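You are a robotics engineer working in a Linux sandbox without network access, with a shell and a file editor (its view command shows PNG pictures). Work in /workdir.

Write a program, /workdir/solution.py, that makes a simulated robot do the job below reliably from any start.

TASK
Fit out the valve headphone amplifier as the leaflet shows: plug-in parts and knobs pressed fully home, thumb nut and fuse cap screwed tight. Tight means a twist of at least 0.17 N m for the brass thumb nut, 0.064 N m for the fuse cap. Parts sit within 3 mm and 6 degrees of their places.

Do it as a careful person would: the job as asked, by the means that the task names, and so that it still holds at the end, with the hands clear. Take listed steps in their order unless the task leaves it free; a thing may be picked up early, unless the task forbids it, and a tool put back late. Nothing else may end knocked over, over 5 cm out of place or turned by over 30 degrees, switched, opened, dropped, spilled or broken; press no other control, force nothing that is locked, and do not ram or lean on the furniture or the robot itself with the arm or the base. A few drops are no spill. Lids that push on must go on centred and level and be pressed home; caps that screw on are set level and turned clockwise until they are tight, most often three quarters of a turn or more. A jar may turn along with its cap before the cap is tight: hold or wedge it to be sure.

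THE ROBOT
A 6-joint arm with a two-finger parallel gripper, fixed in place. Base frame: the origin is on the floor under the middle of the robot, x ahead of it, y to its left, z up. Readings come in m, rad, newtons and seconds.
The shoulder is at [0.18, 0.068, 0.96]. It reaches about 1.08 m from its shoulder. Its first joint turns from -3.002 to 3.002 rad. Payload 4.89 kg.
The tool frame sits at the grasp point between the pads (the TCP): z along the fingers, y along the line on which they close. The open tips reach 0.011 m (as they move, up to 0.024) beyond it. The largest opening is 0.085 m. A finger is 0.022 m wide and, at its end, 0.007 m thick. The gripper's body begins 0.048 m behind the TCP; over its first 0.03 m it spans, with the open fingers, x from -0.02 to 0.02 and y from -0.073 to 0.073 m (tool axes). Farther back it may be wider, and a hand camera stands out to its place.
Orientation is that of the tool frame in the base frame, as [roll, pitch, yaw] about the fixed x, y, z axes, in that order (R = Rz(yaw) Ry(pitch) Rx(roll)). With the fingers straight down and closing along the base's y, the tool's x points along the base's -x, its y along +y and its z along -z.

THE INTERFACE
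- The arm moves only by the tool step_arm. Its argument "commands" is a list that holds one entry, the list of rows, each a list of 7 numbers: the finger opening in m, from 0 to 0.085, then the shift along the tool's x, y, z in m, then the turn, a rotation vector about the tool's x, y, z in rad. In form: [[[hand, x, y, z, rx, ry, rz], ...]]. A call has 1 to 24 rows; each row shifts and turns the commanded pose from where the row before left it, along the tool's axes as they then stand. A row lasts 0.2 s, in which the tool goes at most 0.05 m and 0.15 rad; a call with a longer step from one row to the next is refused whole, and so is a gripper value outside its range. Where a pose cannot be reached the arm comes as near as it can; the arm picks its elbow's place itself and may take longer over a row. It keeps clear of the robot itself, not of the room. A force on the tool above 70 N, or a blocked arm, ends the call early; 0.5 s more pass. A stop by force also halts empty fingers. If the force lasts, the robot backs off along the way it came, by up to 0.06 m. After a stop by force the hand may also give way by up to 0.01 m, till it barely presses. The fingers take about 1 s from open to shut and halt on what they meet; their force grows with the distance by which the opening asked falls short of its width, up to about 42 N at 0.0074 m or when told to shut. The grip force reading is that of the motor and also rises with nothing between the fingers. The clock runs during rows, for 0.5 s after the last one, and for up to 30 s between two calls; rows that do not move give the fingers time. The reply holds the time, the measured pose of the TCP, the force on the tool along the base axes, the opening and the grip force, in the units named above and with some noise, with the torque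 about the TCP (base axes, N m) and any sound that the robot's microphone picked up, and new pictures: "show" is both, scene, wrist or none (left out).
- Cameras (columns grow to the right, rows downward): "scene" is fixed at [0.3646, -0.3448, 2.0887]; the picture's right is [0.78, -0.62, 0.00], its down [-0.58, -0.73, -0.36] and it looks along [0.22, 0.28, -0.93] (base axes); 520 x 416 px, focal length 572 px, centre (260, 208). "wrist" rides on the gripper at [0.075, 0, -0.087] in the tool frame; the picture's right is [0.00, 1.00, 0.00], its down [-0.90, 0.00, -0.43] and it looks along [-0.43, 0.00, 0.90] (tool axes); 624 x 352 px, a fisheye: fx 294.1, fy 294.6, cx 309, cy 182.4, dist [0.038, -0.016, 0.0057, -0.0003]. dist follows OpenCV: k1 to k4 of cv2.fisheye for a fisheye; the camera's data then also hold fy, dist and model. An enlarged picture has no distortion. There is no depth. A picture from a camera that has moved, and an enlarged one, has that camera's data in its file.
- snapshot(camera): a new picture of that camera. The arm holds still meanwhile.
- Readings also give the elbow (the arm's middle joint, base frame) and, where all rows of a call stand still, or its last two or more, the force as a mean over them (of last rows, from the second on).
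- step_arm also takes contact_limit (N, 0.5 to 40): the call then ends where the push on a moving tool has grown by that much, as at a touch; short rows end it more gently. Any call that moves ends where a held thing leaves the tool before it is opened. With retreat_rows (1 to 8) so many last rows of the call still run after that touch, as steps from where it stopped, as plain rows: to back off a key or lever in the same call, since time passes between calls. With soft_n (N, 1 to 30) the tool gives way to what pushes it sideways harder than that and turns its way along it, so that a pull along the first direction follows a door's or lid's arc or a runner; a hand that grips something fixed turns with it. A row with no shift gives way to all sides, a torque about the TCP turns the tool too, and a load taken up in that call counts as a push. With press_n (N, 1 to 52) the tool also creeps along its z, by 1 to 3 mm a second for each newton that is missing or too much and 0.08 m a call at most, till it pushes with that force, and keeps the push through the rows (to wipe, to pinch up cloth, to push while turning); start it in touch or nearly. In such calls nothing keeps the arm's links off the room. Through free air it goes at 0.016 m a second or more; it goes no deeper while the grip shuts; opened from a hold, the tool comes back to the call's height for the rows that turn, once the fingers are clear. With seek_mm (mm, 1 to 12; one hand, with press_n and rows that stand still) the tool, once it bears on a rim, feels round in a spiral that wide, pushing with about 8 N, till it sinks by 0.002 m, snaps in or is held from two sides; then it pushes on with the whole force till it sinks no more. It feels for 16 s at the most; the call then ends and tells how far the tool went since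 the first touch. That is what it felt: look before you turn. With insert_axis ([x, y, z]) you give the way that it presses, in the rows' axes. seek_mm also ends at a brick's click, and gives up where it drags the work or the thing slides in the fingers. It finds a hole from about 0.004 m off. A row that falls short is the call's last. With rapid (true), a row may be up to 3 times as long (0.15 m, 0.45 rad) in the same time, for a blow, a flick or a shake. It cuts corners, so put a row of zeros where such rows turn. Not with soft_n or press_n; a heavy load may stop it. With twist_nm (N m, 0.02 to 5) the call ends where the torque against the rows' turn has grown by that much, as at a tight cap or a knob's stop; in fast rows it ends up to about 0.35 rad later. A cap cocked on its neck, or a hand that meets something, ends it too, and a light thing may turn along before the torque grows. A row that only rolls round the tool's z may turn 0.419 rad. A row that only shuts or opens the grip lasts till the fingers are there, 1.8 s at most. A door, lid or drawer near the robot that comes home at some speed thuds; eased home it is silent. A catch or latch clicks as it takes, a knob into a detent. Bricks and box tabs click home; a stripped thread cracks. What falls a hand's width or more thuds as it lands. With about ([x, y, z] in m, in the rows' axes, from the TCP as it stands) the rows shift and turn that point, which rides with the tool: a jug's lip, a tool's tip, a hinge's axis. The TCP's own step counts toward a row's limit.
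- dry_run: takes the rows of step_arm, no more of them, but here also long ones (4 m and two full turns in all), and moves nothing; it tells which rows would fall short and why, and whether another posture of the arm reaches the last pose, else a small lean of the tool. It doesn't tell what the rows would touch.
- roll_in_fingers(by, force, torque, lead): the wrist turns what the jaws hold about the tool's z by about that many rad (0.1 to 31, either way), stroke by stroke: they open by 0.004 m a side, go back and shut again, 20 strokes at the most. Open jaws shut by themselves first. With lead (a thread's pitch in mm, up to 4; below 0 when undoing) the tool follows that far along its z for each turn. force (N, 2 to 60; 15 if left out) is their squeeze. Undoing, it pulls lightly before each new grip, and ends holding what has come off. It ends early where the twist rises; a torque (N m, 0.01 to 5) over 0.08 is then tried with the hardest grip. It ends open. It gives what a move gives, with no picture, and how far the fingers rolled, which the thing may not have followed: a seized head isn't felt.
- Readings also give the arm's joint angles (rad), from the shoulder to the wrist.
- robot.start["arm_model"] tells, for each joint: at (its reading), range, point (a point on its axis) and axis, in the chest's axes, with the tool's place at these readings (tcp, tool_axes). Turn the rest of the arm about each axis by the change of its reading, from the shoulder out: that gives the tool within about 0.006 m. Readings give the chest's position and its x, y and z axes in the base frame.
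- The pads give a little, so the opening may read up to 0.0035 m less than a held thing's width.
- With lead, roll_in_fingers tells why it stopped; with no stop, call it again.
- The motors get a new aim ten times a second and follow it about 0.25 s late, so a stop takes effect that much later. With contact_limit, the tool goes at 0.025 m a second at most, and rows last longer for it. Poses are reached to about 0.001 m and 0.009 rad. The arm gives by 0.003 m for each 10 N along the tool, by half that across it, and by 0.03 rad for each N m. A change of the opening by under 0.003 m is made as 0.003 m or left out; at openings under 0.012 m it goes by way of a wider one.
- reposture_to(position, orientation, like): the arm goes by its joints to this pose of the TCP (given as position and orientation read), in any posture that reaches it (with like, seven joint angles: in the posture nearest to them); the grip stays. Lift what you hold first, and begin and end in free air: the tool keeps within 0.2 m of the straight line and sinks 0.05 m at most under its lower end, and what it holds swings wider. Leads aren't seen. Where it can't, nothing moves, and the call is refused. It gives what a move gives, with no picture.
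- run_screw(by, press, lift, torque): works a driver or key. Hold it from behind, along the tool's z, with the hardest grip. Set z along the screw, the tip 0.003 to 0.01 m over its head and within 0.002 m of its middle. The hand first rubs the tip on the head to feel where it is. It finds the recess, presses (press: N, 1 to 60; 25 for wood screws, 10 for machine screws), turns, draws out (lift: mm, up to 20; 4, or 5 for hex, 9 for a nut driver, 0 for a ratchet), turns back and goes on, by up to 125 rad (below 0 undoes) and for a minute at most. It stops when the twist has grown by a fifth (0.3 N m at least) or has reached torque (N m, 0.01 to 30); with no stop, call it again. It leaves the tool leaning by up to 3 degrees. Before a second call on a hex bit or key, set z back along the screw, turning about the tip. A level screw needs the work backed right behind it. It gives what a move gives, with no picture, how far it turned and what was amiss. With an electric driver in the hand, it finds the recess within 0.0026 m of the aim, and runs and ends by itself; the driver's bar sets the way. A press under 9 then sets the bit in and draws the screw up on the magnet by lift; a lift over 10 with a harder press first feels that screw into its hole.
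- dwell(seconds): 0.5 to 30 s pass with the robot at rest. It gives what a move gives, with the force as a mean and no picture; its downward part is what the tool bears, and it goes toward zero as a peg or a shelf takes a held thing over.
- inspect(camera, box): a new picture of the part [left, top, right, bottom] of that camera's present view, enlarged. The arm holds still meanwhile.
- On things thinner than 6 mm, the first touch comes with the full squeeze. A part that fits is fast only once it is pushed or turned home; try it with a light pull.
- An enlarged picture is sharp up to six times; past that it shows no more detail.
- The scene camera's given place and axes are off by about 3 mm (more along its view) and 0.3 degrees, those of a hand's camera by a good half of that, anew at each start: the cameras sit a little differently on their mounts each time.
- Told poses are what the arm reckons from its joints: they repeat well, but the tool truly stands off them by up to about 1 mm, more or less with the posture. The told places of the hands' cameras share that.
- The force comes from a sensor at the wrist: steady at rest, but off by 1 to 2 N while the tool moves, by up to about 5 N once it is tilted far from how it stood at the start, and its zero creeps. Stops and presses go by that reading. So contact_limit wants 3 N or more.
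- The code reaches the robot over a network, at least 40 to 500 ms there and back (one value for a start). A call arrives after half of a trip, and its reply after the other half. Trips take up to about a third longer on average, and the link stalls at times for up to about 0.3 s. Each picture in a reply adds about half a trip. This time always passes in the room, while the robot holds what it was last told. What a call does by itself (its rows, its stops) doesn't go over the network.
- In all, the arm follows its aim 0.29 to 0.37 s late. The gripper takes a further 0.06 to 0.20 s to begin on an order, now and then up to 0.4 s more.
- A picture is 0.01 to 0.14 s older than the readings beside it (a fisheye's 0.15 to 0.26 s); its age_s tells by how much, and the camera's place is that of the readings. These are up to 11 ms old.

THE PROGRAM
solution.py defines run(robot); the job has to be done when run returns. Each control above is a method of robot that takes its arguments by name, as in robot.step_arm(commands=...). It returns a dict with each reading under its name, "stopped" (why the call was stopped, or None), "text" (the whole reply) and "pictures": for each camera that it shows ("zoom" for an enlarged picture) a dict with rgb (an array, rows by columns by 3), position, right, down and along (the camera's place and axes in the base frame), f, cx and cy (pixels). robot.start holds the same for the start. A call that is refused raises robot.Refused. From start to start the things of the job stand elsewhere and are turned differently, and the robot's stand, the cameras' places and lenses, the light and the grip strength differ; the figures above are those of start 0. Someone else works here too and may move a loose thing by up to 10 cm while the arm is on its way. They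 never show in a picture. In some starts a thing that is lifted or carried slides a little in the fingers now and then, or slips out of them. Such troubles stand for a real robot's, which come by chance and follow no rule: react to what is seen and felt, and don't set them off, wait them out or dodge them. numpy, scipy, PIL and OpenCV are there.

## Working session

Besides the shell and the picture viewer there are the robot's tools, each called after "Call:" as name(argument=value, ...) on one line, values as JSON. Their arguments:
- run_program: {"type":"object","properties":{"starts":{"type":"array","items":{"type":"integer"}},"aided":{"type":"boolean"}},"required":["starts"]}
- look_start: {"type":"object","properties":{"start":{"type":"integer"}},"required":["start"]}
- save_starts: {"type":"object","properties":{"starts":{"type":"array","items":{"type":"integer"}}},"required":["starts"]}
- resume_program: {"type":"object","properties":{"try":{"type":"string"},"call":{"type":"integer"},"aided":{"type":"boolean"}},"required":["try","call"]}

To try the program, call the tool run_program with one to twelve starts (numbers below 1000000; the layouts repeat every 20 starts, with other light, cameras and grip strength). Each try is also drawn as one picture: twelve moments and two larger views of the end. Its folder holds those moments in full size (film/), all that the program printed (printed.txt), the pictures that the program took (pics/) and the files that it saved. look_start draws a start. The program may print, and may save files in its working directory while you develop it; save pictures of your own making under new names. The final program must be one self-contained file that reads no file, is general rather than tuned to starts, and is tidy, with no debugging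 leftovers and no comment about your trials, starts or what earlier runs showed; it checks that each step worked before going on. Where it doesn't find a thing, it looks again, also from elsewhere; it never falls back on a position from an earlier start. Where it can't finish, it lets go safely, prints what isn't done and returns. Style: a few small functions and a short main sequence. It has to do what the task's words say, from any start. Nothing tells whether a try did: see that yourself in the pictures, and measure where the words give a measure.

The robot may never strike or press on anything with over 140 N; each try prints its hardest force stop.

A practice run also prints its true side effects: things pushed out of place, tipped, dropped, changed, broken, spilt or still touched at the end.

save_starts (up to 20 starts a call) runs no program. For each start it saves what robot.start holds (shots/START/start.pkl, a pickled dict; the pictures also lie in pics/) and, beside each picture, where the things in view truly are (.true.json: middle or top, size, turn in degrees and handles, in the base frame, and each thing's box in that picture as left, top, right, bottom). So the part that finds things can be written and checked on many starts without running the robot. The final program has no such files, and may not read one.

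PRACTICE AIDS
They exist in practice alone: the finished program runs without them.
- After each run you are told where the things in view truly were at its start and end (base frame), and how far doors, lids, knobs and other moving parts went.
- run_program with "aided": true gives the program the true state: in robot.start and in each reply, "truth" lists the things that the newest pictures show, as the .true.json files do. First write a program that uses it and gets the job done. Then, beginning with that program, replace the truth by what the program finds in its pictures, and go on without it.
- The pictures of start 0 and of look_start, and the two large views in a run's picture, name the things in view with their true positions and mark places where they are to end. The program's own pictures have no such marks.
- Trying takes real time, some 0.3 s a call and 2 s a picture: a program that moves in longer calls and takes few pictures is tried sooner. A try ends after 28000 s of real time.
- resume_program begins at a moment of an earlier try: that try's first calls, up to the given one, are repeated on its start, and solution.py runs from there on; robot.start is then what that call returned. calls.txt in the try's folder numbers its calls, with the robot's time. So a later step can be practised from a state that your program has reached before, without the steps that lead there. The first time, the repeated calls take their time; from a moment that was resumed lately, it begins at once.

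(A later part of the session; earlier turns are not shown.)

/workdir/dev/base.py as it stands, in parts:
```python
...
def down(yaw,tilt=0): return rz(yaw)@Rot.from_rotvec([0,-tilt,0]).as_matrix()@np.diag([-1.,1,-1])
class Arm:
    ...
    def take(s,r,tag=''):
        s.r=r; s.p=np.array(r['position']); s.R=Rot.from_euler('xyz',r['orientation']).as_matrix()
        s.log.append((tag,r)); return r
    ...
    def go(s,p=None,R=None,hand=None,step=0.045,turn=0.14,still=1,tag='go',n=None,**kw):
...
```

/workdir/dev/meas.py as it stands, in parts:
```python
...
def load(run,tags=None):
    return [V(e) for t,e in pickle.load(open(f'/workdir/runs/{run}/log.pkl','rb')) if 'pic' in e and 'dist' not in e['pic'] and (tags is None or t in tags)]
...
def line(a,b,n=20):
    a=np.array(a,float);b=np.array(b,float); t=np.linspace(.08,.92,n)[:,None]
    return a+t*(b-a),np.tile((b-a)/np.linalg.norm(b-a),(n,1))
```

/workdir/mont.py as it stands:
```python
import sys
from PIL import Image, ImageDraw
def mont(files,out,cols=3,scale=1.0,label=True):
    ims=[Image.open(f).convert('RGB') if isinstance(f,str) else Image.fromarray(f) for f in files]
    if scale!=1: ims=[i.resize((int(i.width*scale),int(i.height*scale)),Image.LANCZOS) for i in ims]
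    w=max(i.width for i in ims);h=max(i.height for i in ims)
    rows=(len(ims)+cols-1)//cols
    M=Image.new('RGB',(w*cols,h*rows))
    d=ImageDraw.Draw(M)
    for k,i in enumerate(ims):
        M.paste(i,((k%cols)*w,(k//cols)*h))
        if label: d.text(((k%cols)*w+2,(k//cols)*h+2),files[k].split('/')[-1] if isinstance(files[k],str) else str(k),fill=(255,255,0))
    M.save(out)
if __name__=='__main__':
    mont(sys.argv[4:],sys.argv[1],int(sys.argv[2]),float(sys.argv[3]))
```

View /tmp/a.png

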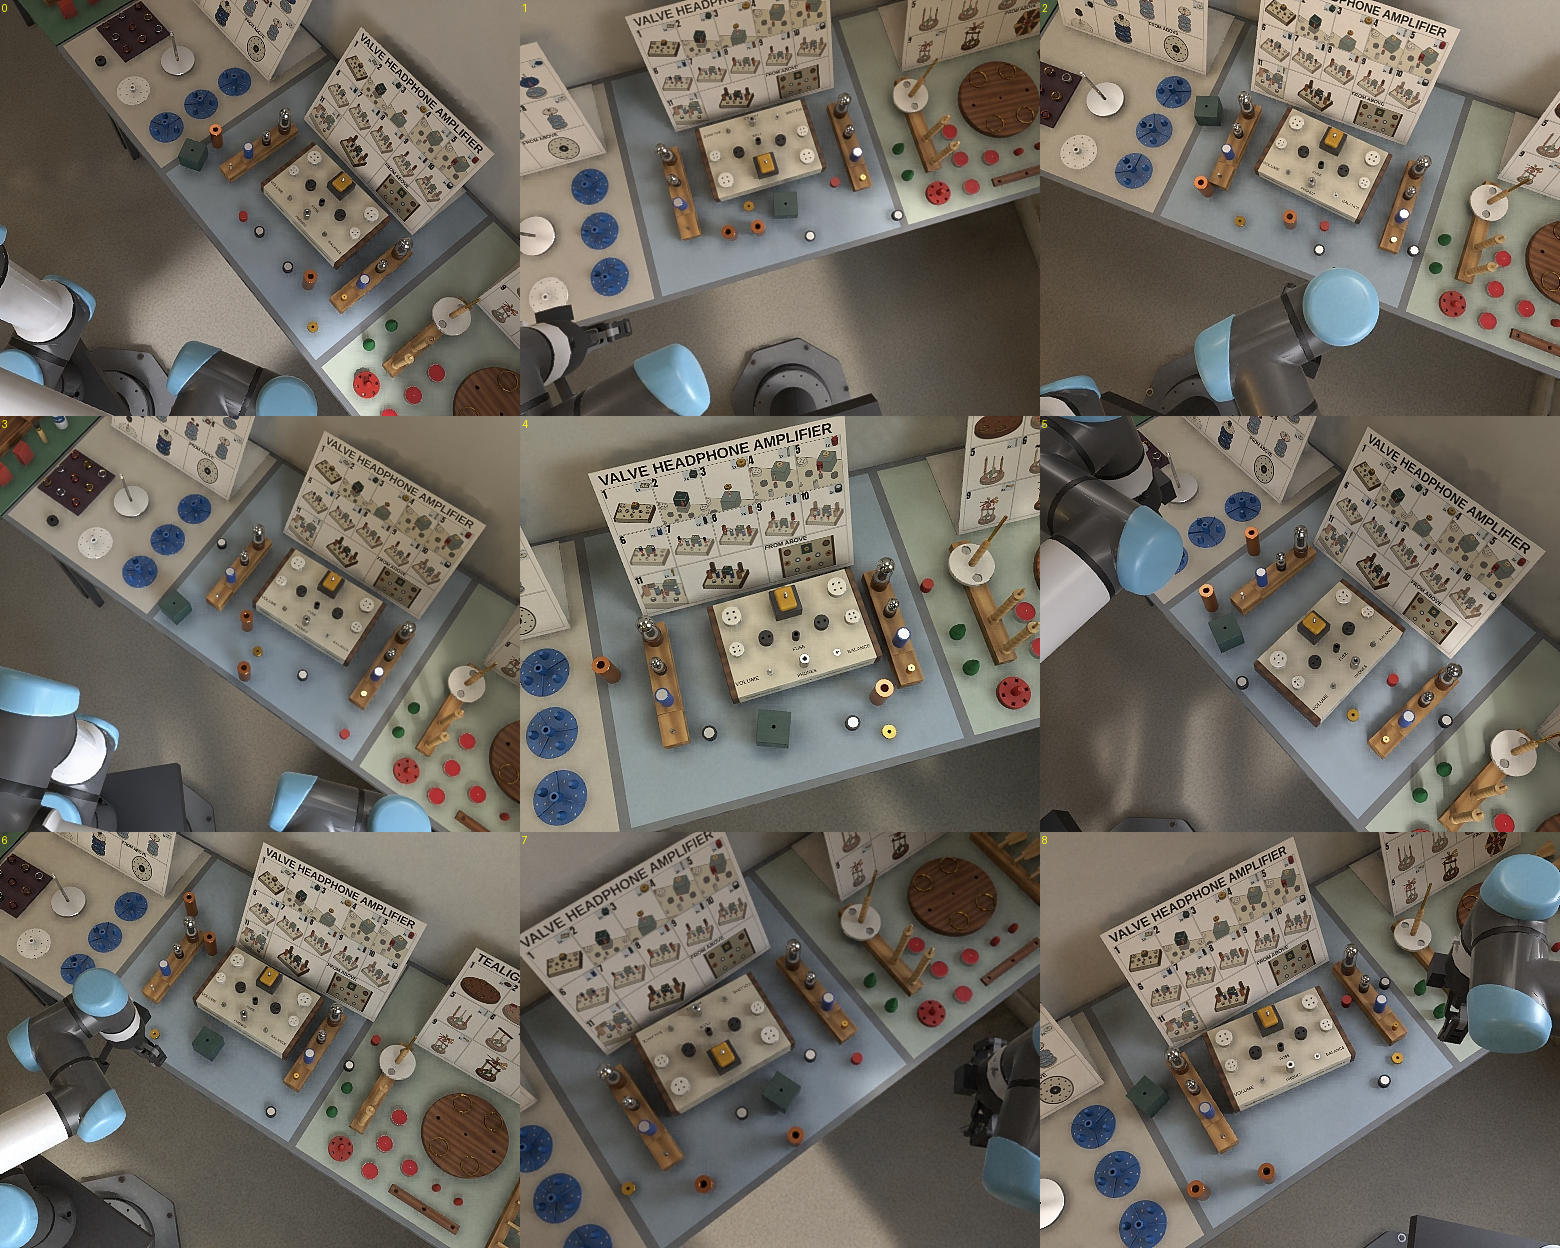

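View /tmp/b.png

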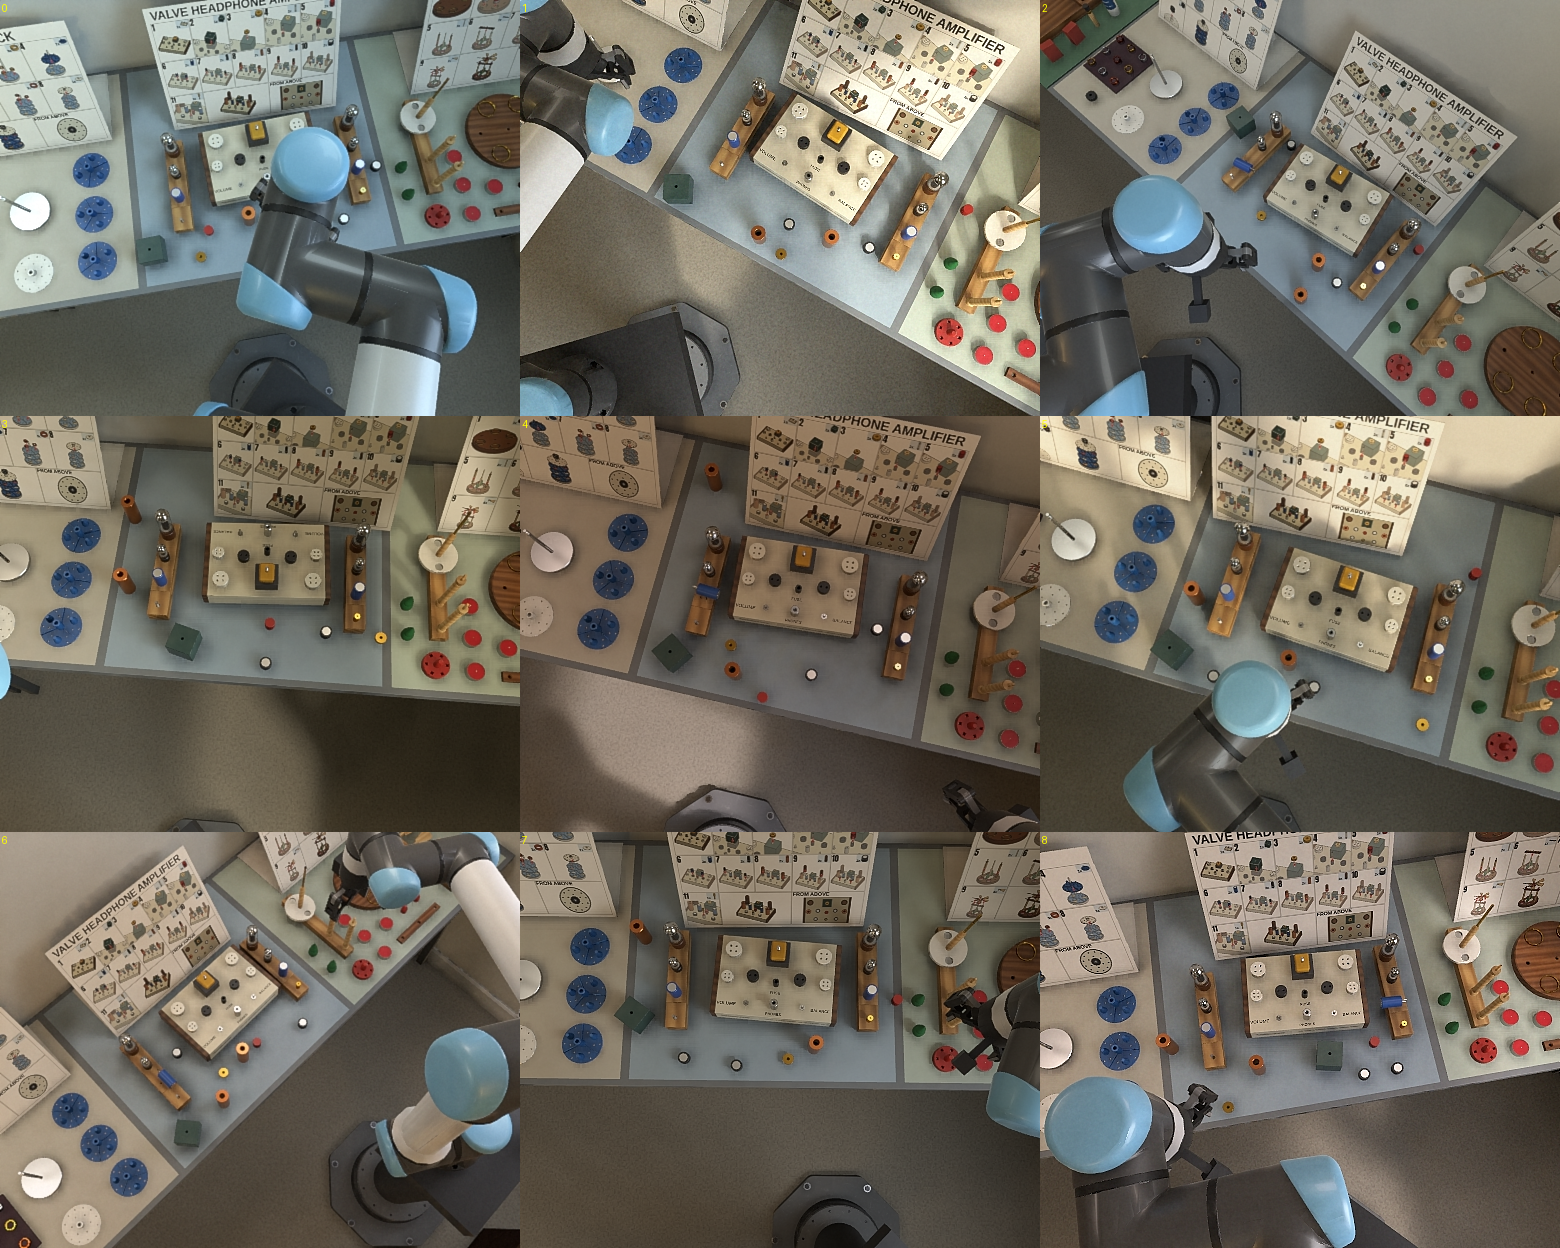

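```bash
cd /workdir; python3 - <<'E'
import pickle,sys,numpy as np
from mont import mont
for k in range(20):
    s=pickle.load(open(f'shots/{k}/start.pkl','rb')); print(k,s['chest position'],s['arm_model']['range'][0],end='; ')
for r in ('004_start4','005_start4','008_start4'):
    L=[(t,e) for t,e in pickle.load(open(f'runs/{r}/log.pkl','rb')) if 'pic' in e]
    print(r,[(i,t,int(e['pic']['f'])) for i,(t,e) in enumerate(L)])
L=[(t,e) for t,e in pickle.load(open(f'runs/005_start4/log.pkl','rb')) if 'pic' in e]
ims=[e['pic']['rgb'] for t,e in L if t not in('all','part')]
print(len(ims))
mont(ims[:24],'/tmp/a.png',6,0.42)
E
```

```text
0 [0.0001, 0.0, 0.96] [-2.96706, 2.96706]; 1 [-0.0, -0.0001, 0.9601] [-2.96706, 2.96706]; 2 [0.0, 0.0001, 0.96] [-2.96706, 2.96706]; 3 [0.0, -0.0001, 0.96] [-2.96706, 2.96706]; 4 [-0.0001, 0.0, 0.9599] [-2.96706, 2.96706]; 5 [-0.0001, -0.0001, 0.96] [-2.96706, 2.96706]; 6 [0.0002, -0.0001, 0.9601] [-2.96706, 2.96706]; 7 [-0.0002, 0.0, 0.9601] [-2.96706, 2.96706]; 8 [-0.0002, 0.0, 0.9601] [-2.96706, 2.96706]; 9 [-0.0001, -0.0001, 0.9599] [-2.96706, 2.96706]; 10 [0.0001, -0.0001, 0.9601] [-2.96706, 2.96706]; 11 [0.0002, -0.0, 0.9601] [-2.96706, 2.96706]; 12 [0.0001, 0.0, 0.9599] [-2.96706, 2.96706]; 13 [-0.0001, 0.0, 0.9599] [-2.96706, 2.96706]; 14 [0.0, 0.0001, 0.9599] [-2.96706, 2.96706]; 15 [0.0, 0.0002, 0.9601] [-2.96706, 2.96706]; 16 [0.0001, -0.0002, 0.96] [-2.96706, 2.96706]; 17 [0.0, 0.0002, 0.9599] [-2.96706, 2.96706]; 18 [-0.0002, -0.0002, 0.96] [-2.96706, 2.96706]; 19 [-0.0, -0.0, 0.96] [-2.96706, 2.96706]; 004_start4 [(0, '', 294), (1, '', 498), (2, '', 330), (3, '', 145), (4, '', 571), (5, '', 294), (6, '', 490), (7, '', 294), (8, '', 490), (9, '', 294), (10, '', 490), (11, '', 294), (12, '', 490), (13, '', 294), (14, '', 490), (15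, '', 294), (16, '', 490), (17, '', 294), (18, '', 490), (19, '', 294), (20, '', 490), (21, '', 294), (22, '', 294), (23, '', 294), (24, '', 294), (25, '', 294)]
005_start4 [(0, 'all', 378), (1, 'part', 1231), (2, 'part', 1268), (3, 'part', 1346), (4, 'part', 1094), (5, 'all', 378), (6, 'part', 1454), (7, 'part', 1033), (8, 'part', 1256), (9, 'part', 1180), (10, 'all', 378), (11, 'part', 1282), (12, 'part', 1043), (13, 'part', 1130), (14, 'part', 1309), (15, 'all', 376), (16, 'part', 1493), (17, 'part', 1065), (18, 'part', 1391), (19, 'part', 1076), (20, 'all', 378), (21, 'part', 1334), (22, 'part', 1361), (23, 'part', 1460), (24, 'part', 1042), (25, 'all', 378), (26, 'part', 1029), (27, 'part', 1524), (28, 'part', 1381), (29, 'part', 1084), (30, 'all', 376), (31, 'part', 1039), (32, 'part', 1441), (33, 'part', 1236), (34, 'part', 1187), (35, 'all', 378), (36, 'part', 1060), (37, 'part', 1289), (38, 'part', 1128), (39, 'part', 1302), (40, 'all', 376), (41, 'part', 974), (42, 'part', 1439), (43, 'part', 1274), (44, 'part', 1142), (45, 'lv', 1104), (46, 'lv', 1103), (47, 'lv', 1107), (48, 'sv', 1697), (49, 'sv', 1680), (50, 'sv', 1701), (51, 'cap', 1697), (52, 'cap', 1703), (53, 'cap', 1697), (54, 'fuse', 1958), (55, 'fuse', 1958), (56, 'fuse', 1937), (57, 'jack', 1953), (58, 'jack', 1934), (59, 'jack', 1958), (60, 'cover', 1352), (61, 'cover', 1339), (62, 'cover', 1339), (63, 'screen', 1345), (64, 'screen', 1348), (65, 'screen', 1352), (66, 'knob', 2327), (67, 'knob', 2327), (68, 'knob', 2327), (69, 'nut', 2327), (70, 'nut', 2327), (71, 'nut', 2327), (72, 'fcap', 2327), (73, 'fcap', 2327), (74, 'fcap', 2327)]
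008_start4 [(0, 'capacitor', 964), (1, 'capacitor', 1042), (2, 'capacitor', 1242), (3, 'capacitor', 964), (4, 'capacitor', 1042), (5, 'capacitor', 1345), (6, 'small valve', 964), (7, 'small valve', 1042), (8, 'small valve', 1241), (9, 'small valve', 964), (10, 'small valve', 1042), (11, 'small valve', 1320), (12, 'valve screen', 958), (13, 'valve screen', 1042), (14, 'valve screen', 1282), (15, 'valve screen', 964), (16, 'valve screen', 1042), (17, 'valve screen', 1326), (18, 'large valve', 964), (19, 'large valve', 1042), (20, 'large valve', 1223), (21, 'large valve', 964), (22, 'large valve', 1042), (23, 'large valve', 1346), (24, 'control knob', 964), (25, 'control knob', 1042), (26, 'control knob', 1252), (27, 'control knob', 964), (28, 'control knob', 1036), (29, 'control knob', 1345), (30, 'jack adapter', 964), (31, 'jack adapter', 1042), (32, 'jack adapter', 1277), (33, '', 294)]
30
```

View /tmp/a.png

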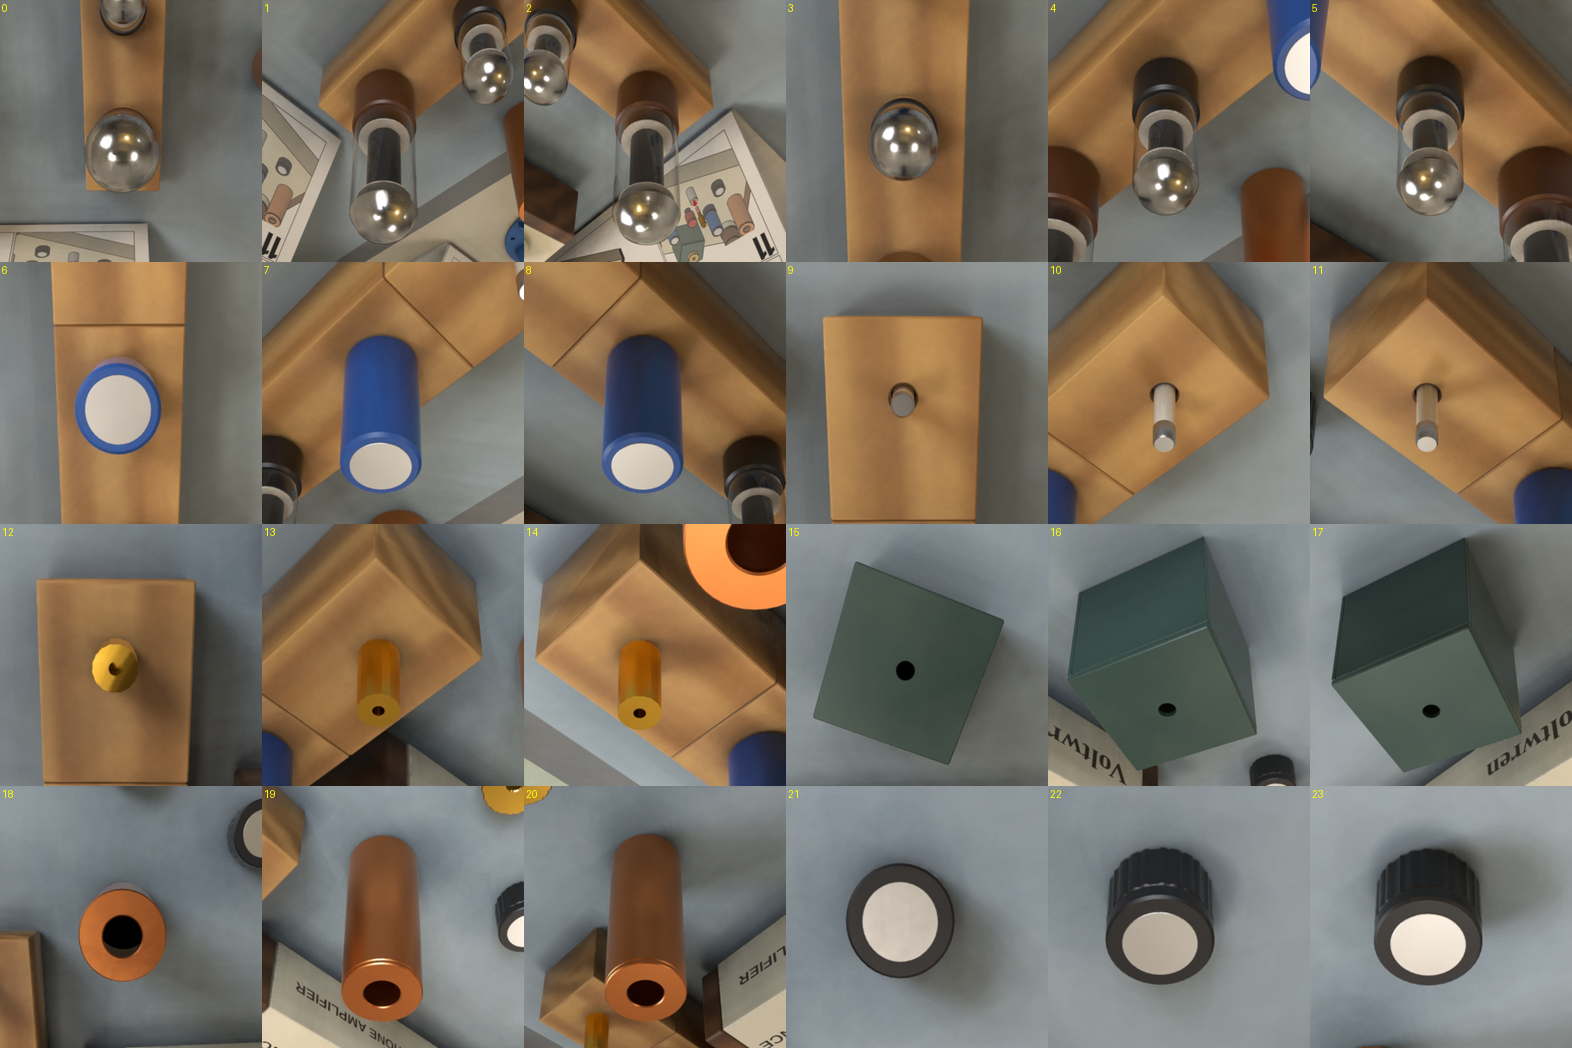

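```bash
cd /workdir; grep -E "err=" runs/008_start4/printed.txt | sed -E 's/ F=.*//' | head -70 | cut -c1-170; grep -A1 -E "^still" runs/008_start4/printed.txt | cut -c1-420 | head -40
```

```text
up: t=366.0 p=[ 0.7516 -0.0087  1.0001] err=[-0.1  0.1  0.1] aerr=[-0.0007 -0.0012 -0.    ]
over capacitor: t=368.3 p=[0.7024 0.24   0.9994] err=[ 0.4  0.2 -0.6] aerr=[-0.0006 -0.002  -0.0016]
near: t=370.4 p=[0.7017 0.2397 0.8423] err=[-0.3    -0.1     0.5056] aerr=[-0.     0.    -0.002]
at: t=371.8 p=[0.7016 0.2396 0.8217] err=[-0.4    -0.2    -0.0944] aerr=[-0.0006 -0.002  -0.0036]
lift: t=375.6 p=[0.7025 0.2396 0.861 ] err=[ 0.5    -0.2    -0.7944] aerr=[0. 0. 0.]
lift: t=377.7 p=[0.7023 0.2395 1.0005] err=[ 0.3 -0.3  0.5] aerr=[0. 0. 0.]
carry: t=379.7 p=[0.7633 0.0442 0.9995] err=[ 1.0954  0.4001 -0.5   ] aerr=[-0.0019  0.0089  0.    ]
hover: t=381.5 p=[0.763  0.0447 0.8795] err=[0.7954 0.9001 0.7056] aerr=[ 0.0038 -0.0059  0.009 ]
hover: t=383.4 p=[0.7618 0.0439 0.8689] err=[-0.4046  0.1001  0.1056] aerr=[-0.0055 -0.0022  0.    ]
away: t=394.8 p=[0.7618 0.0431 0.8879] err=[ -0.1  -0.8 -15. ] aerr=[0. 0. 0.]
up: t=396.8 p=[0.762  0.043  1.0004] err=[ 0.2 -0.1  0.4] aerr=[0. 0. 0.]
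over capacitor: t=399.1 p=[ 0.7009 -0.1904  0.9997] err=[-1.1 -0.2 -0.3] aerr=[-0.0006  0.003  -0.0056]
near: t=401.1 p=[ 0.7024 -0.189   0.8415] err=[ 0.4     1.2    -0.2944] aerr=[0. 0. 0.]
at: t=402.5 p=[ 0.702 -0.191  0.822] err=[ 0.     -0.8     0.2056] aerr=[-0.0006  0.003  -0.0056]
lift: t=406.1 p=[ 0.7015 -0.1897  0.8615] err=[-0.5     0.5    -0.2944] aerr=[0. 0. 0.]
lift: t=408.2 p=[ 0.7018 -0.1905  1.0002] err=[-0.2 -0.3  0.2] aerr=[0. 0. 0.]
carry: t=410.0 p=[ 0.7648 -0.0595  1.0002] err=[-0.9978  0.6381  0.2   ] aerr=[ 0.0038 -0.0069 -0.002 ]
hover: t=411.8 p=[ 0.765  -0.0607  0.8786] err=[-0.7978 -0.5619 -0.1944] aerr=[-0.0037  0.0019  0.007 ]
hover: t=413.7 p=[ 0.7663 -0.0602  0.8695] err=[ 0.5022 -0.0619  0.7056] aerr=[ 0.0057 -0.0018 -0.002 ]
away: t=421.7 p=[ 0.7664 -0.0607  0.9028] err=[ 0.4 -0.1 -0.3] aerr=[0. 0. 0.]
up: t=423.6 p=[ 0.7668 -0.0605  0.9995] err=[ 0.4  0.2 -0.5] aerr=[0. 0. 0.]
over small valve: t=426.0 p=[0.7601 0.2395 1.0005] err=[ 0.1 -0.3  0.5] aerr=[0.0006 0.     0.0004]
near: t=428.0 p=[0.7594 0.2398 0.8484] err=[-0.6   0.    0.45] aerr=[0. 0. 0.]
at: t=429.4 p=[0.7609 0.2394 0.8278] err=[ 0.9  -0.4  -0.15] aerr=[ 0.0006 -0.002   0.0004]
lift: t=433.4 p=[0.7595 0.24   0.8679] err=[-0.5   0.2  -0.05] aerr=[0. 0. 0.]
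lift: t=435.4 p=[0.7603 0.2399 0.9994] err=[ 0.3  0.1 -0.6] aerr=[0. 0. 0.]
carry: t=437.2 p=[0.7543 0.0997 1.0006] err=[0.0267 0.1409 0.6   ] aerr=[-0.0036 -0.0001  0.    ]
hover: t=439.0 p=[0.7536 0.1002 0.8841] err=[-0.6733  0.6409  0.15  ] aerr=[-0.0015 -0.0021  0.    ]
hover: t=440.9 p=[0.755  0.0995 0.8737] err=[ 0.7267 -0.0591 -0.25  ] aerr=[0.0084 0.0053 0.001 ]
away: t=452.3 p=[0.7546 0.0995 0.8942] err=[ -0.4   0.1 -14.4] aerr=[ 0.0028  0.0061 -0.    ]
up: t=454.2 p=[0.7545 0.1005 1.0002] err=[-0.1  1.   0.2] aerr=[0. 0. 0.]
over small valve: t=456.6 p=[ 0.7603 -0.1906  1.0007] err=[ 0.3 -0.4  0.7] aerr=[-0.0006 -0.      0.0036]
near: t=458.6 p=[ 0.7595 -0.1903  0.848 ] err=[-0.5  -0.1   0.05] aerr=[-0.001 -0.    -0.   ]
at: t=460.0 p=[ 0.7594 -0.1904  0.8278] err=[-0.6  -0.2  -0.15] aerr=[-0.0016  0.     -0.0046]
lift: t=464.0 p=[ 0.7603 -0.1903  0.8677] err=[ 0.3  -0.1  -0.25] aerr=[0. 0. 0.]
lift: t=465.9 p=[ 0.7597 -0.1905  1.0002] err=[-0.3 -0.3  0.2] aerr=[0. 0. 0.]
carry: t=467.3 p=[ 0.762  -0.1161  1.0002] err=[0.2638 0.2119 0.2   ] aerr=[ 0.0006  0.     -0.002 ]
hover: t=469.1 p=[ 0.7616 -0.1163  0.884 ] err=[-0.1362  0.0119  0.05  ] aerr=[ 0.0006  0.     -0.002 ]
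hover: t=471.1 p=[ 0.7615 -0.1162  0.8736] err=[-0.2362  0.1119 -0.35  ] aerr=[ 0.0006  0.     -0.002 ]
away: t=492.5 p=[ 0.7613 -0.1159  0.9088] err=[-0.3  0.3 -4.2] aerr=[ 0.0001 -0.002  -0.    ]
up: t=494.4 p=[ 0.762  -0.1163  0.9997] err=[ 0.7 -0.4 -0.3] aerr=[-0.0001  0.002   0.    ]
over valve screen: t=497.4 p=[0.7831 0.333  1.0007] err=[1.1 0.2 0.7] aerr=[-0.0036 -0.002  -0.0016]
near: t=499.4 p=[0.7816 0.3339 0.8374] err=[-0.4     1.1    -0.1083] aerr=[ 0.002 -0.     0.   ]
at: t=500.8 p=[0.7812 0.3327 0.8174] err=[-0.8    -0.1    -0.1083] aerr=[ 0.0056 -0.001  -0.0016]
lift: t=504.4 p=[0.782  0.3324 0.8577] err=[ 0.     -0.4     0.1917] aerr=[0. 0. 0.]
lift: t=506.5 p=[0.7825 0.3333 1.    ] err=[0.5 0.5 0. ] aerr=[0. 0. 0.]
carry: t=508.7 p=[0.7545 0.0996 1.0004] err=[0.2267 0.0409 0.4   ] aerr=[-0.0036 -0.0001  0.    ]
hover: t=510.3 p=[0.7547 0.0998 0.953 ] err=[0.4267 0.2409 0.4917] aerr=[-0.0016 -0.0001  0.    ]
hover: t=512.2 p=[0.7545 0.0995 0.9424] err=[ 0.2267 -0.0591 -0.1083] aerr=[-0.0016 -0.0001  0.    ]
down: t=515.2 p=[0.7539 0.0999 0.892 ] err=[-0.6  0.4 -0.4] aerr=[0. 0. 0.]
away: t=526.2 p=[0.7541 0.0998 0.8942] err=[-1.4  0.3 -9.1] aerr=[ 0.0011  0.003  -0.    ]
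up: t=528.1 p=[0.7542 0.0996 1.    ] err=[ 0.1 -0.2  0. ] aerr=[-0.0001  0.002   0.    ]
over valve screen: t=530.4 p=[ 0.6186 -0.1293  0.999 ] err=[-0.4 -0.1 -1. ] aerr=[ 0.0004 -0.004   0.0016]
near: t=532.4 p=[ 0.6187 -0.1292  0.8378] err=[-0.3     0.      0.2917] aerr=[-0.002  0.002 -0.   ]
at: t=533.8 p=[ 0.6189 -0.1292  0.8174] err=[-0.1     0.     -0.1083] aerr=[-0.0016 -0.002   0.0016]
lift: t=537.6 p=[ 0.6193 -0.129   0.8578] err=[0.3    0.2    0.2917] aerr=[0. 0. 0.]
lift: t=539.7 p=[ 0.6193 -0.1295  1.0003] err=[ 0.3 -0.3  0.3] aerr=[0. 0. 0.]
carry: t=541.5 p=[ 0.762  -0.1169  0.9988] err=[ 0.2638 -0.5881 -1.2   ] aerr=[ 0.0066  0.0002 -0.005 ]
hover: t=543.1 p=[ 0.7619 -0.1167  0.9529] err=[ 0.1638 -0.3881  0.3917] aerr=[-0.0037  0.0039  0.004 ]
hover: t=545.0 p=[ 0.7609 -0.1165  0.9424] err=[-0.8362 -0.1881 -0.1083] aerr=[-0.0037  0.0039 -0.005 ]
down: t=548.1 p=[ 0.7618 -0.1161  0.8922] err=[ 0.9  0.4 -0.2] aerr=[0. 0. 0.]
away: t=570.6 p=[ 0.7596 -0.1168  0.9137] err=[-1.1  0.5 -4. ] aerr=[-0.0055  0.0119  0.01  ]
up: t=572.3 p=[ 0.7597 -0.1166  1.0003] err=[0.1 0.2 0.3] aerr=[0. 0. 0.]
over large valve: t=575.2 p=[0.8196 0.2397 1.0004] err=[-0.4 -0.1  0.4] aerr=[0.0016 0.003  0.0036]
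near: t=577.0 p=[0.8209 0.2396 0.8788] err=[ 0.9    -0.2     0.2917] aerr=[0. 0. 0.]
at: t=578.5 p=[0.8198 0.2395 0.8583] err=[-0.2    -0.3    -0.2083] aerr=[-0.0004 -0.006  -0.0056]
lift: t=582.5 p=[0.82   0.2406 0.8985] err=[ 0.      0.8    -0.0083] aerr=[0. 0. 0.]
lift: t=584.4 p=[0.8198 0.2398 0.9998] err=[-0.2  0.  -0.2] aerr=[ 0.     0.002 -0.001]
carry: t=586.2 p=[0.8186 0.0935 1.0002] err=[ 1.0879 -0.2406  0.2   ] aerr=[ 0.0036  0.0001 -0.002 ]
hover: t=587.8 p=[0.8175 0.0937 0.9166] err=[-0.0121 -0.0406  0.0917] aerr=[-0.0046 -0.0002  0.009 ]
still {'press_n': 8}
   >> t: 385.2 | position: [0.7617, 0.044, 0.8595] | wrist_force: [-3.1, 0.1, 3.3] | mean force: [-1.59, 0.3, 2.8] | moment: [0.13, 0.06, -0.03] | grip_width: 0.0248 | grip_force: 32.5
still {'press_n': 15}
   >> t: 387.0 | position: [0.7618, 0.0439, 0.8569] | wrist_force: [-3.9, -0.2, 13.2] | mean force: [-3.43, -0.09, 10.59] | moment: [0.1, 0.12, -0.05] | grip_width: 0.0248 | grip_force: 32.2
still {'press_n': 22}
   >> t: 388.8 | position: [0.7617, 0.044, 0.8529] | wrist_force: [-7.0, 0.2, 22.1] | mean force: [-5.52, -0.05, 17.67] | moment: [0.13, 0.18, -0.05] | grip_width: 0.0248 | grip_force: 32.4 | heard: snap
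still {'press_n': 30}
   >> t: 390.6 | position: [0.7618, 0.0439, 0.8528] | wrist_force: [-8.8, 0.5, 28.4] | mean force: [-8.44, 0.31, 27.97] | moment: [0.12, 0.13, -0.05] | grip_width: 0.0248 | grip_force: 33.1
--
still {'press_n': 30, 'seek_mm': 2}
   >> t: 417.9 | position: [0.7661, -0.0607, 0.8531] | wrist_force: [-3.7, 0.1, 3.2] | mean force: [-1.79, 0.36, 9.84] | moment: [0.06, -0.01, -0.01] | grip_width: 0.0248 | grip_force: 33.0 | the tool went since the first touch: [0.0, -0.0004, -0.0079] | heard: snap | stopped in row 5: it sank and bears again, or is held from two sides; the commanded pose is now the measured one
--
still {'press_n': 8}
   >> t: 442.7 | position: [0.755, 0.0992, 0.8665] | wrist_force: [-1.1, 0.0, 6.0] | mean force: [-0.46, -0.22, 3.57] | moment: [-0.06, 0.05, 0.01] | grip_width: 0.0208 | grip_force: 32.6
still {'press_n': 15}
   >> t: 444.5 | position: [0.7548, 0.0992, 0.8631] | wrist_force: [-1.0, -0.3, 12.9] | mean force: [-1.1, -0.15, 10.79] | moment: [-0.06, 0.0, 0.02] | grip_width: 0.0208 | grip_force: 32.4
still {'press_n': 22}
   >> t: 446.3 | position: [0.7548, 0.0993, 0.8589] | wrist_force: [-2.9, 0.1, 21.8] | mean force: [-2.5, 0.12, 17.22] | moment: [-0.09, 0.11, 0.01] | grip_width: 0.0208 | grip_force: 32.7 | heard: snap
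still {'press_n': 30}
   >> t: 448.1 | position: [0.755, 0.0994, 0.8586] | wrist_force: [-5.1, 0.2, 29.0] | mean force: [-4.73, 0.05, 28.05] | moment: [-0.08, 0.11, 0.0] | grip_width: 0.0208 | grip_force: 32.6
--
still {'press_n': 30, 'seek_mm': 2}
   >> t: 488.9 | position: [0.7616, -0.1162, 0.863] | wrist_force: [-2.3, 1.0, 8.2] | mean force: [-0.79, 0.39, 6.86] | moment: [0.05, 0.06, -0.06] | grip_width: 0.0208 | grip_force: 32.1 | the tool went since the first touch: [0.0001, 0.0001, -0.004]
--
still {'press_n': 8}
   >> t: 517.0 | position: [0.7539, 0.0997, 0.8755] | wrist_force: [-0.5, 0.0, -0.8] | mean force: [-0.19, -0.02, -0.41] | moment: [0.02, -0.06, 0.0] | grip_width: 0.0314 | grip_force: 33.2
still {'press_n': 15}
   >> t: 518.8 | position: [0.7545, 0.0994, 0.8676] | wrist_force: [-4.2, 0.0, 14.7] | mean force: [-2.92, -0.42, 10.55] | moment: [-0.04, -0.01, 0.0] | grip_width: 0.0314 | grip_force: 32.9
still {'press_n': 22}
   >> t: 520.6 | position: [0.7547, 0.0994, 0.8649] | wrist_force: [-3.6, 0.1, 17.0] | mean force: [-3.67, -0.1, 17.94] | moment: [-0.02, 0.01, -0.02] | grip_width: 0.0314 | grip_force: 32.5
still {'press_n': 30}
   >> t: 522.4 | position: [0.7555, 0.0995, 0.8533] | wrist_force: [-0.3, -0.8, 16.9] | mean force: [-2.17, -0.28, 19.13] | moment: [-0.01, 0.02, -0.03] | grip_width: 0.0314 | grip_force: 32.8
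--
still {'press_n': 30, 'seek_mm': 2}
   >> t: 567.0 | position: [0.7607, -0.1173, 0.8677] | wrist_force: [2.6, 1.1, 4.9] | mean force: [0.55, -0.3, 6.21] | moment: [-0.01, 0.0, 0.01] | grip_width: 0.0314 | grip_force: 32.9 | the tool went since the first touch: [-0.0007, -0.0011, 0.0]
--
still {'press_n': 8}
   >> t: 591.5 | position: [0.8177, 0.0933, 0.898] | wrist_force: [-1.4, -0.3, 5.8] | mean force: [-0.71, -0.12, 3.07] | moment: [-0.01, 0.13, -0.06] | grip_width: 0.0307 | grip_force: 33.1
still {'press_n': 15}
   >> t: 593.3 | position: [0.8178, 0.0934, 0.8943] | wrist_force: [-1.1, 0.1, 12.3] | mean force: [-1.43, 0.07, 9.96] | moment: [-0.04, 0.22, -0.06] | grip_width: 0.0307 | grip_force: 33.1
```

```bash
cd /workdir; cat > dev/bench.py <<'E'
import pickle,json,glob,numpy as np,cv2,sys
sys.path.insert(0,'/workdir'); from mont import mont
def truth(k): return json.load(open(glob.glob(f'/workdir/shots/{k}/pics/*scene.true.json')[0]))['things']
def bench(k):
    T=truth(k); lv=[np.array(t['centre'][:2]) for t in T if t['name']=='large valve']
    if len(lv)<2: return None
    o=(lv[0]+lv[1])/2; y=(lv[0]-lv[1]); y/=np.linalg.norm(y); x=np.array([y[1],-y[0]])
    if x@o<0: x,y=-x,-y
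    return o,x,y
if __name__=='__main__':
    ims=[]
    for k in range(20):
        b=bench(k); p=pickle.load(open(f'/workdir/shots/{k}/start.pkl','rb'))['pictures']['scene']
        if b is None: print(k,'none'); continue
        o,x,y=b; A=np.array([p['right'],p['down'],p['along']]); c=np.array(p['position'])
        la=c+A[2]*(0.74-c[2])/A[2][2]
        ch=[t for t in truth(k) if 'chassis' in t['name']][0]; a=np.radians(ch['yaw']); stud=np.array(ch['centre'][:2])+0.05*np.array([-np.sin(a),np.cos(a)])
        print(k,'lookat',np.round([(la[:2]-o)@x,(la[:2]-o)@y],3),'stud reach',np.round(np.hypot(*(stud-[0.06,0])),3),'tilted',[(t['name'],t['centre'],t['yaw'],t['tilt']) for t in truth(k) if t['tilt']>3],np.degrees(np.arctan2(x[1],x[0])).round())
        u,v=np.meshgrid(np.arange(0.5,-0.5,-0.0025),np.arange(0.35,-0.4,-0.0025))
        P=np.dstack([o[0]+v*x[0]+u*y[0],o[1]+v*x[1]+u*y[1],0*u+0.74]); q=(P-c)@A.T
        m=(np.array([p['cx'],p['cy']])-0.5+p['f']*q[...,:2]/q[...,2:]).astype(np.float32)
        im=cv2.remap(p['rgb'],m[...,0],m[...,1],cv2.INTER_LINEAR)
        for X in(0,0.05): cv2.line(im,(0,int((0.35-X)/0.0025)),(400,int((0.35-X)/0.0025)),(255,0,0),1)
        for Y in(-0.37,-0.215,0.215,0.37): cv2.line(im,(int((0.5-Y)/0.0025),0),(int((0.5-Y)/0.0025),300),(255,0,0),1)
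        ims.append(im)
    mont(ims,'/tmp/a.png',4,1)
E
python3 dev/bench.py
```

```text
0 lookat [-0.185  0.082] stud reach 0.808 tilted [] -0.0
1 lookat [-0.182 -0.011] stud reach 0.685 tilted [] -0.0
2 lookat [-0.166  0.016] stud reach 0.814 tilted [] -0.0
3 lookat [-0.163  0.092] stud reach 0.79 tilted [] -45.0
4 lookat [-0.013 -0.021] stud reach 0.756 tilted [] -0.0
5 lookat [-0.121  0.1  ] stud reach 0.694 tilted [] -0.0
6 lookat [-0.129 -0.094] stud reach 0.761 tilted [] -0.0
7 lookat [-0.104 -0.104] stud reach 0.761 tilted [] -45.0
8 lookat [-0.072 -0.044] stud reach 0.708 tilted [] -45.0
9 lookat [-0.173  0.032] stud reach 0.679 tilted [] 45.0
10 lookat [-0.19   0.052] stud reach 0.751 tilted [] -45.0
11 lookat [-0.111  0.036] stud reach 0.775 tilted [('capacitor', [0.615, -0.357, 0.786], 158.0, 90)] -45.0
12 lookat [-0.185 -0.01 ] stud reach 0.747 tilted [] -45.0
13 lookat [-0.138  0.04 ] stud reach 0.78 tilted [('capacitor', [0.409, 0.603, 0.786], -14.0, 90)] 45.0
14 lookat [-0.137  0.06 ] stud reach 0.709 tilted [] -45.0
15 lookat [-0.194 -0.042] stud reach 0.715 tilted [('capacitor', [0.652, 0.379, 0.786], 91.0, 90)] -0.0
16 lookat [-0.211 -0.014] stud reach 0.784 tilted [] 45.0
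17 lookat [-0.153  0.018] stud reach 0.724 tilted [('capacitor', [0.298, -0.624, 0.786], -8.0, 90)] -45.0
18 lookat [-0.237 -0.045] stud reach 0.843 tilted [] -45.0
19 lookat [-0.19  -0.059] stud reach 0.765 tilted [] -0.0
```

View /tmp/a.png

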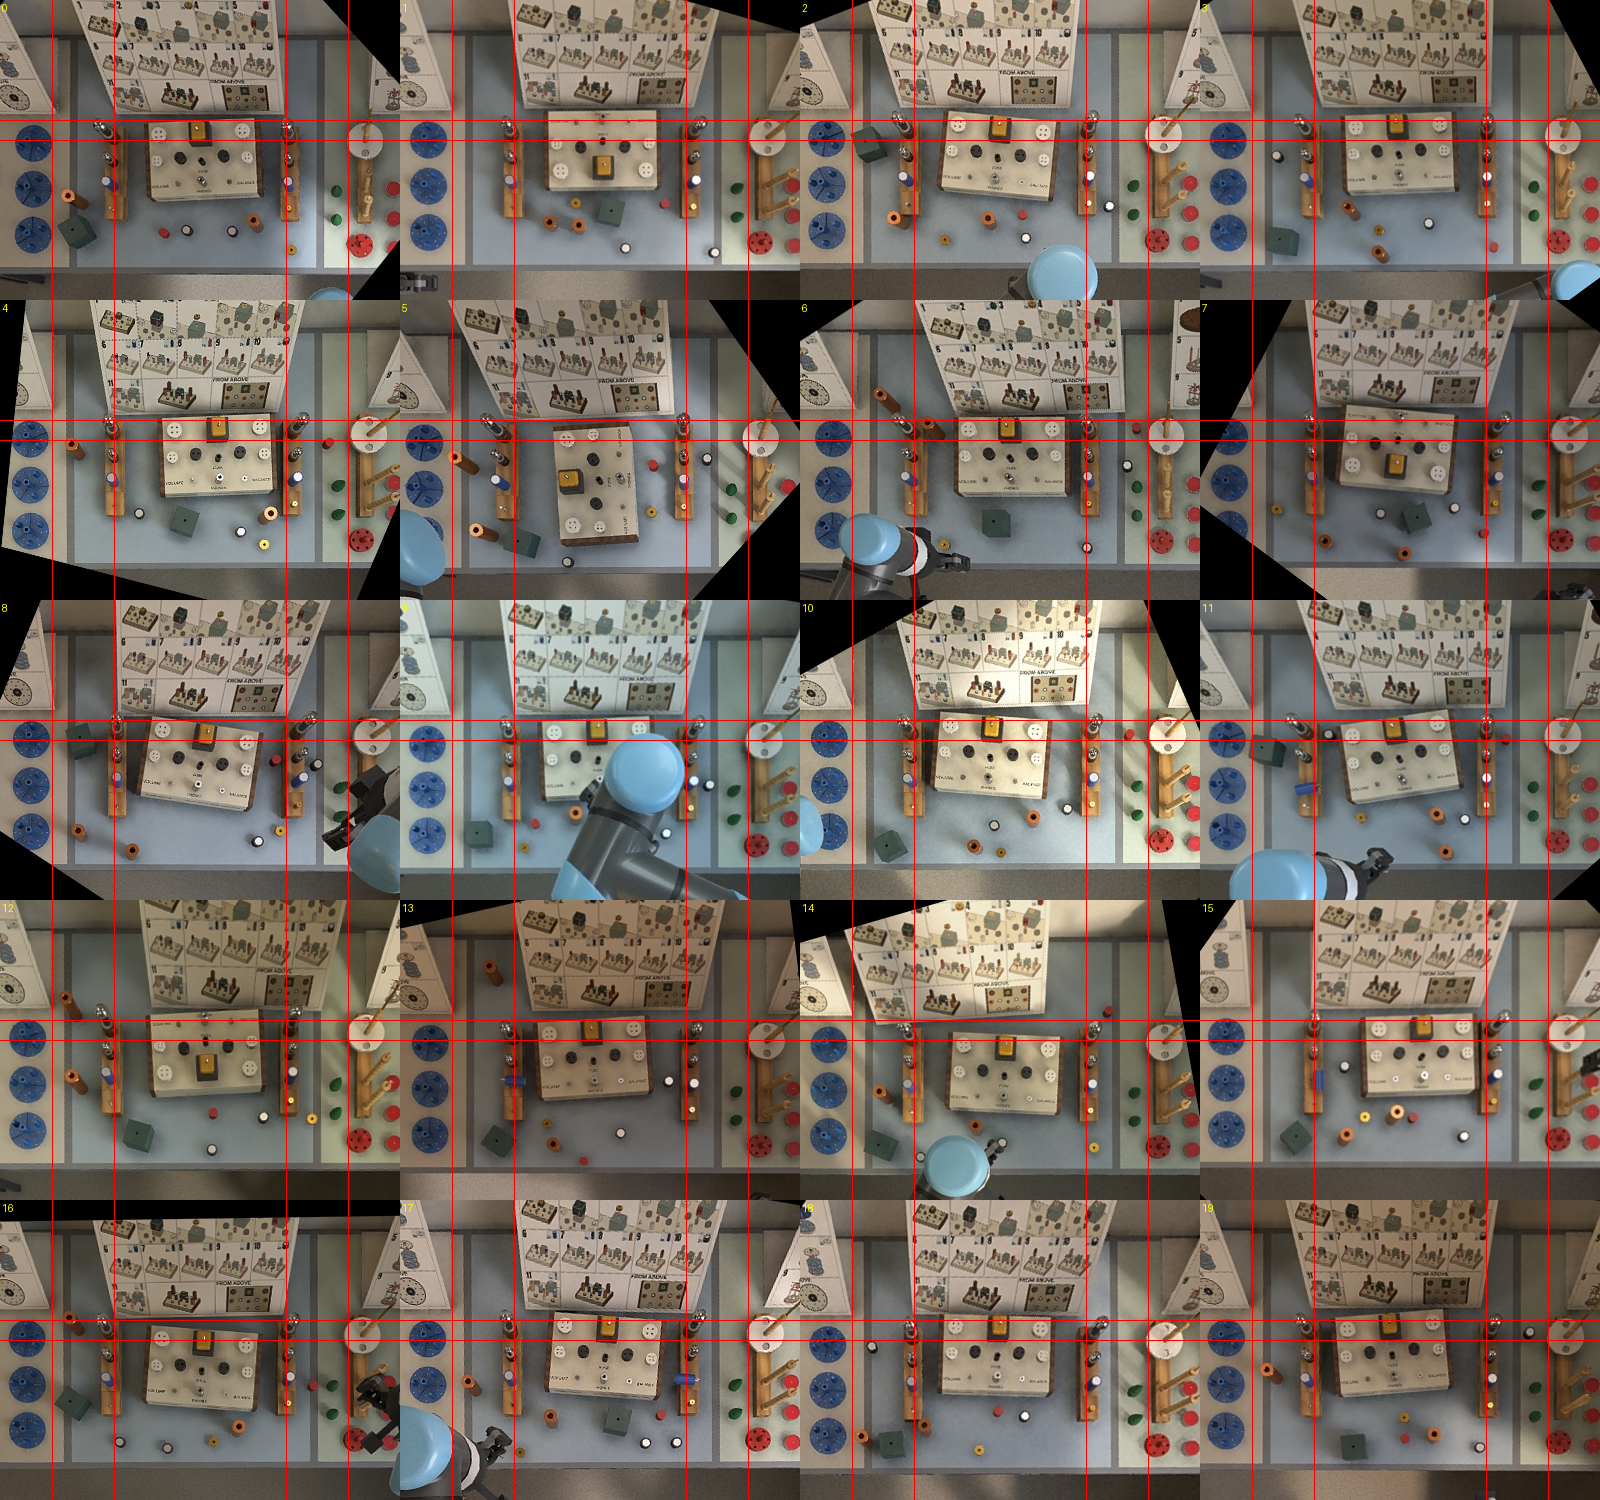

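```bash
cd /workdir; cat > dev/e6.py <<'E'
def run(robot):
    a=Arm(robot); rng=np.random.default_rng(0)
    a.go([0.65,0,1.05],down(0.3))
    p,R=a.p.copy(),a.R.copy()
    def step(d,rv,n,tag,still=1):
        nonlocal p,R
        rows=[]
        for k in range(n):
            rows.append([0.085,*map(float,R.T@d/n),*map(float,R.T@rv/n)]); p=p+d/n; R=Rot.from_rotvec(rv/n).as_matrix()@R
        a.take(robot.step_arm(commands=[rows+[[0.085,0,0,0,0,0,0]]*still]))
        print(tag,np.round(d*1000,1),np.round(rv*1000,1),'->',np.round((a.p-p)*1000,2),np.round(Rot.from_matrix(a.R@R.T).as_rotvec()*1000,1))
    z=np.zeros(3)
    for k in range(3): step(z,z,1,'still')
    for k in range(10): step(rng.normal(size=3)*0.02,z,3,'shift')
    for k in range(8): step(np.array([0.0002,0,0]),z,1,'tiny')
    for k in range(6): step(np.array([0,0,-0.002]),z,1,'z')
    for k in range(10): step(z,rng.normal(size=3)*[0.03,0.03,0.1],3,'turn')
    for k in range(8): step(z,np.array([0,0,0.002]),1,'tinyturn')
    for k in range(8): step(z,np.array([0.002,0,0]),1,'tinyturn')
    for k in range(8): step(rng.normal(size=3)*0.02,rng.normal(size=3)*[0.03,0.03,0.1],3,'both',4)
    print(robot.dry_run(commands=[[[0.085,0,0,0.01,0,0,0]]])['text'])
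E
cat dev/base.py dev/e6.py > solution.py
```

```text
(no output)
```

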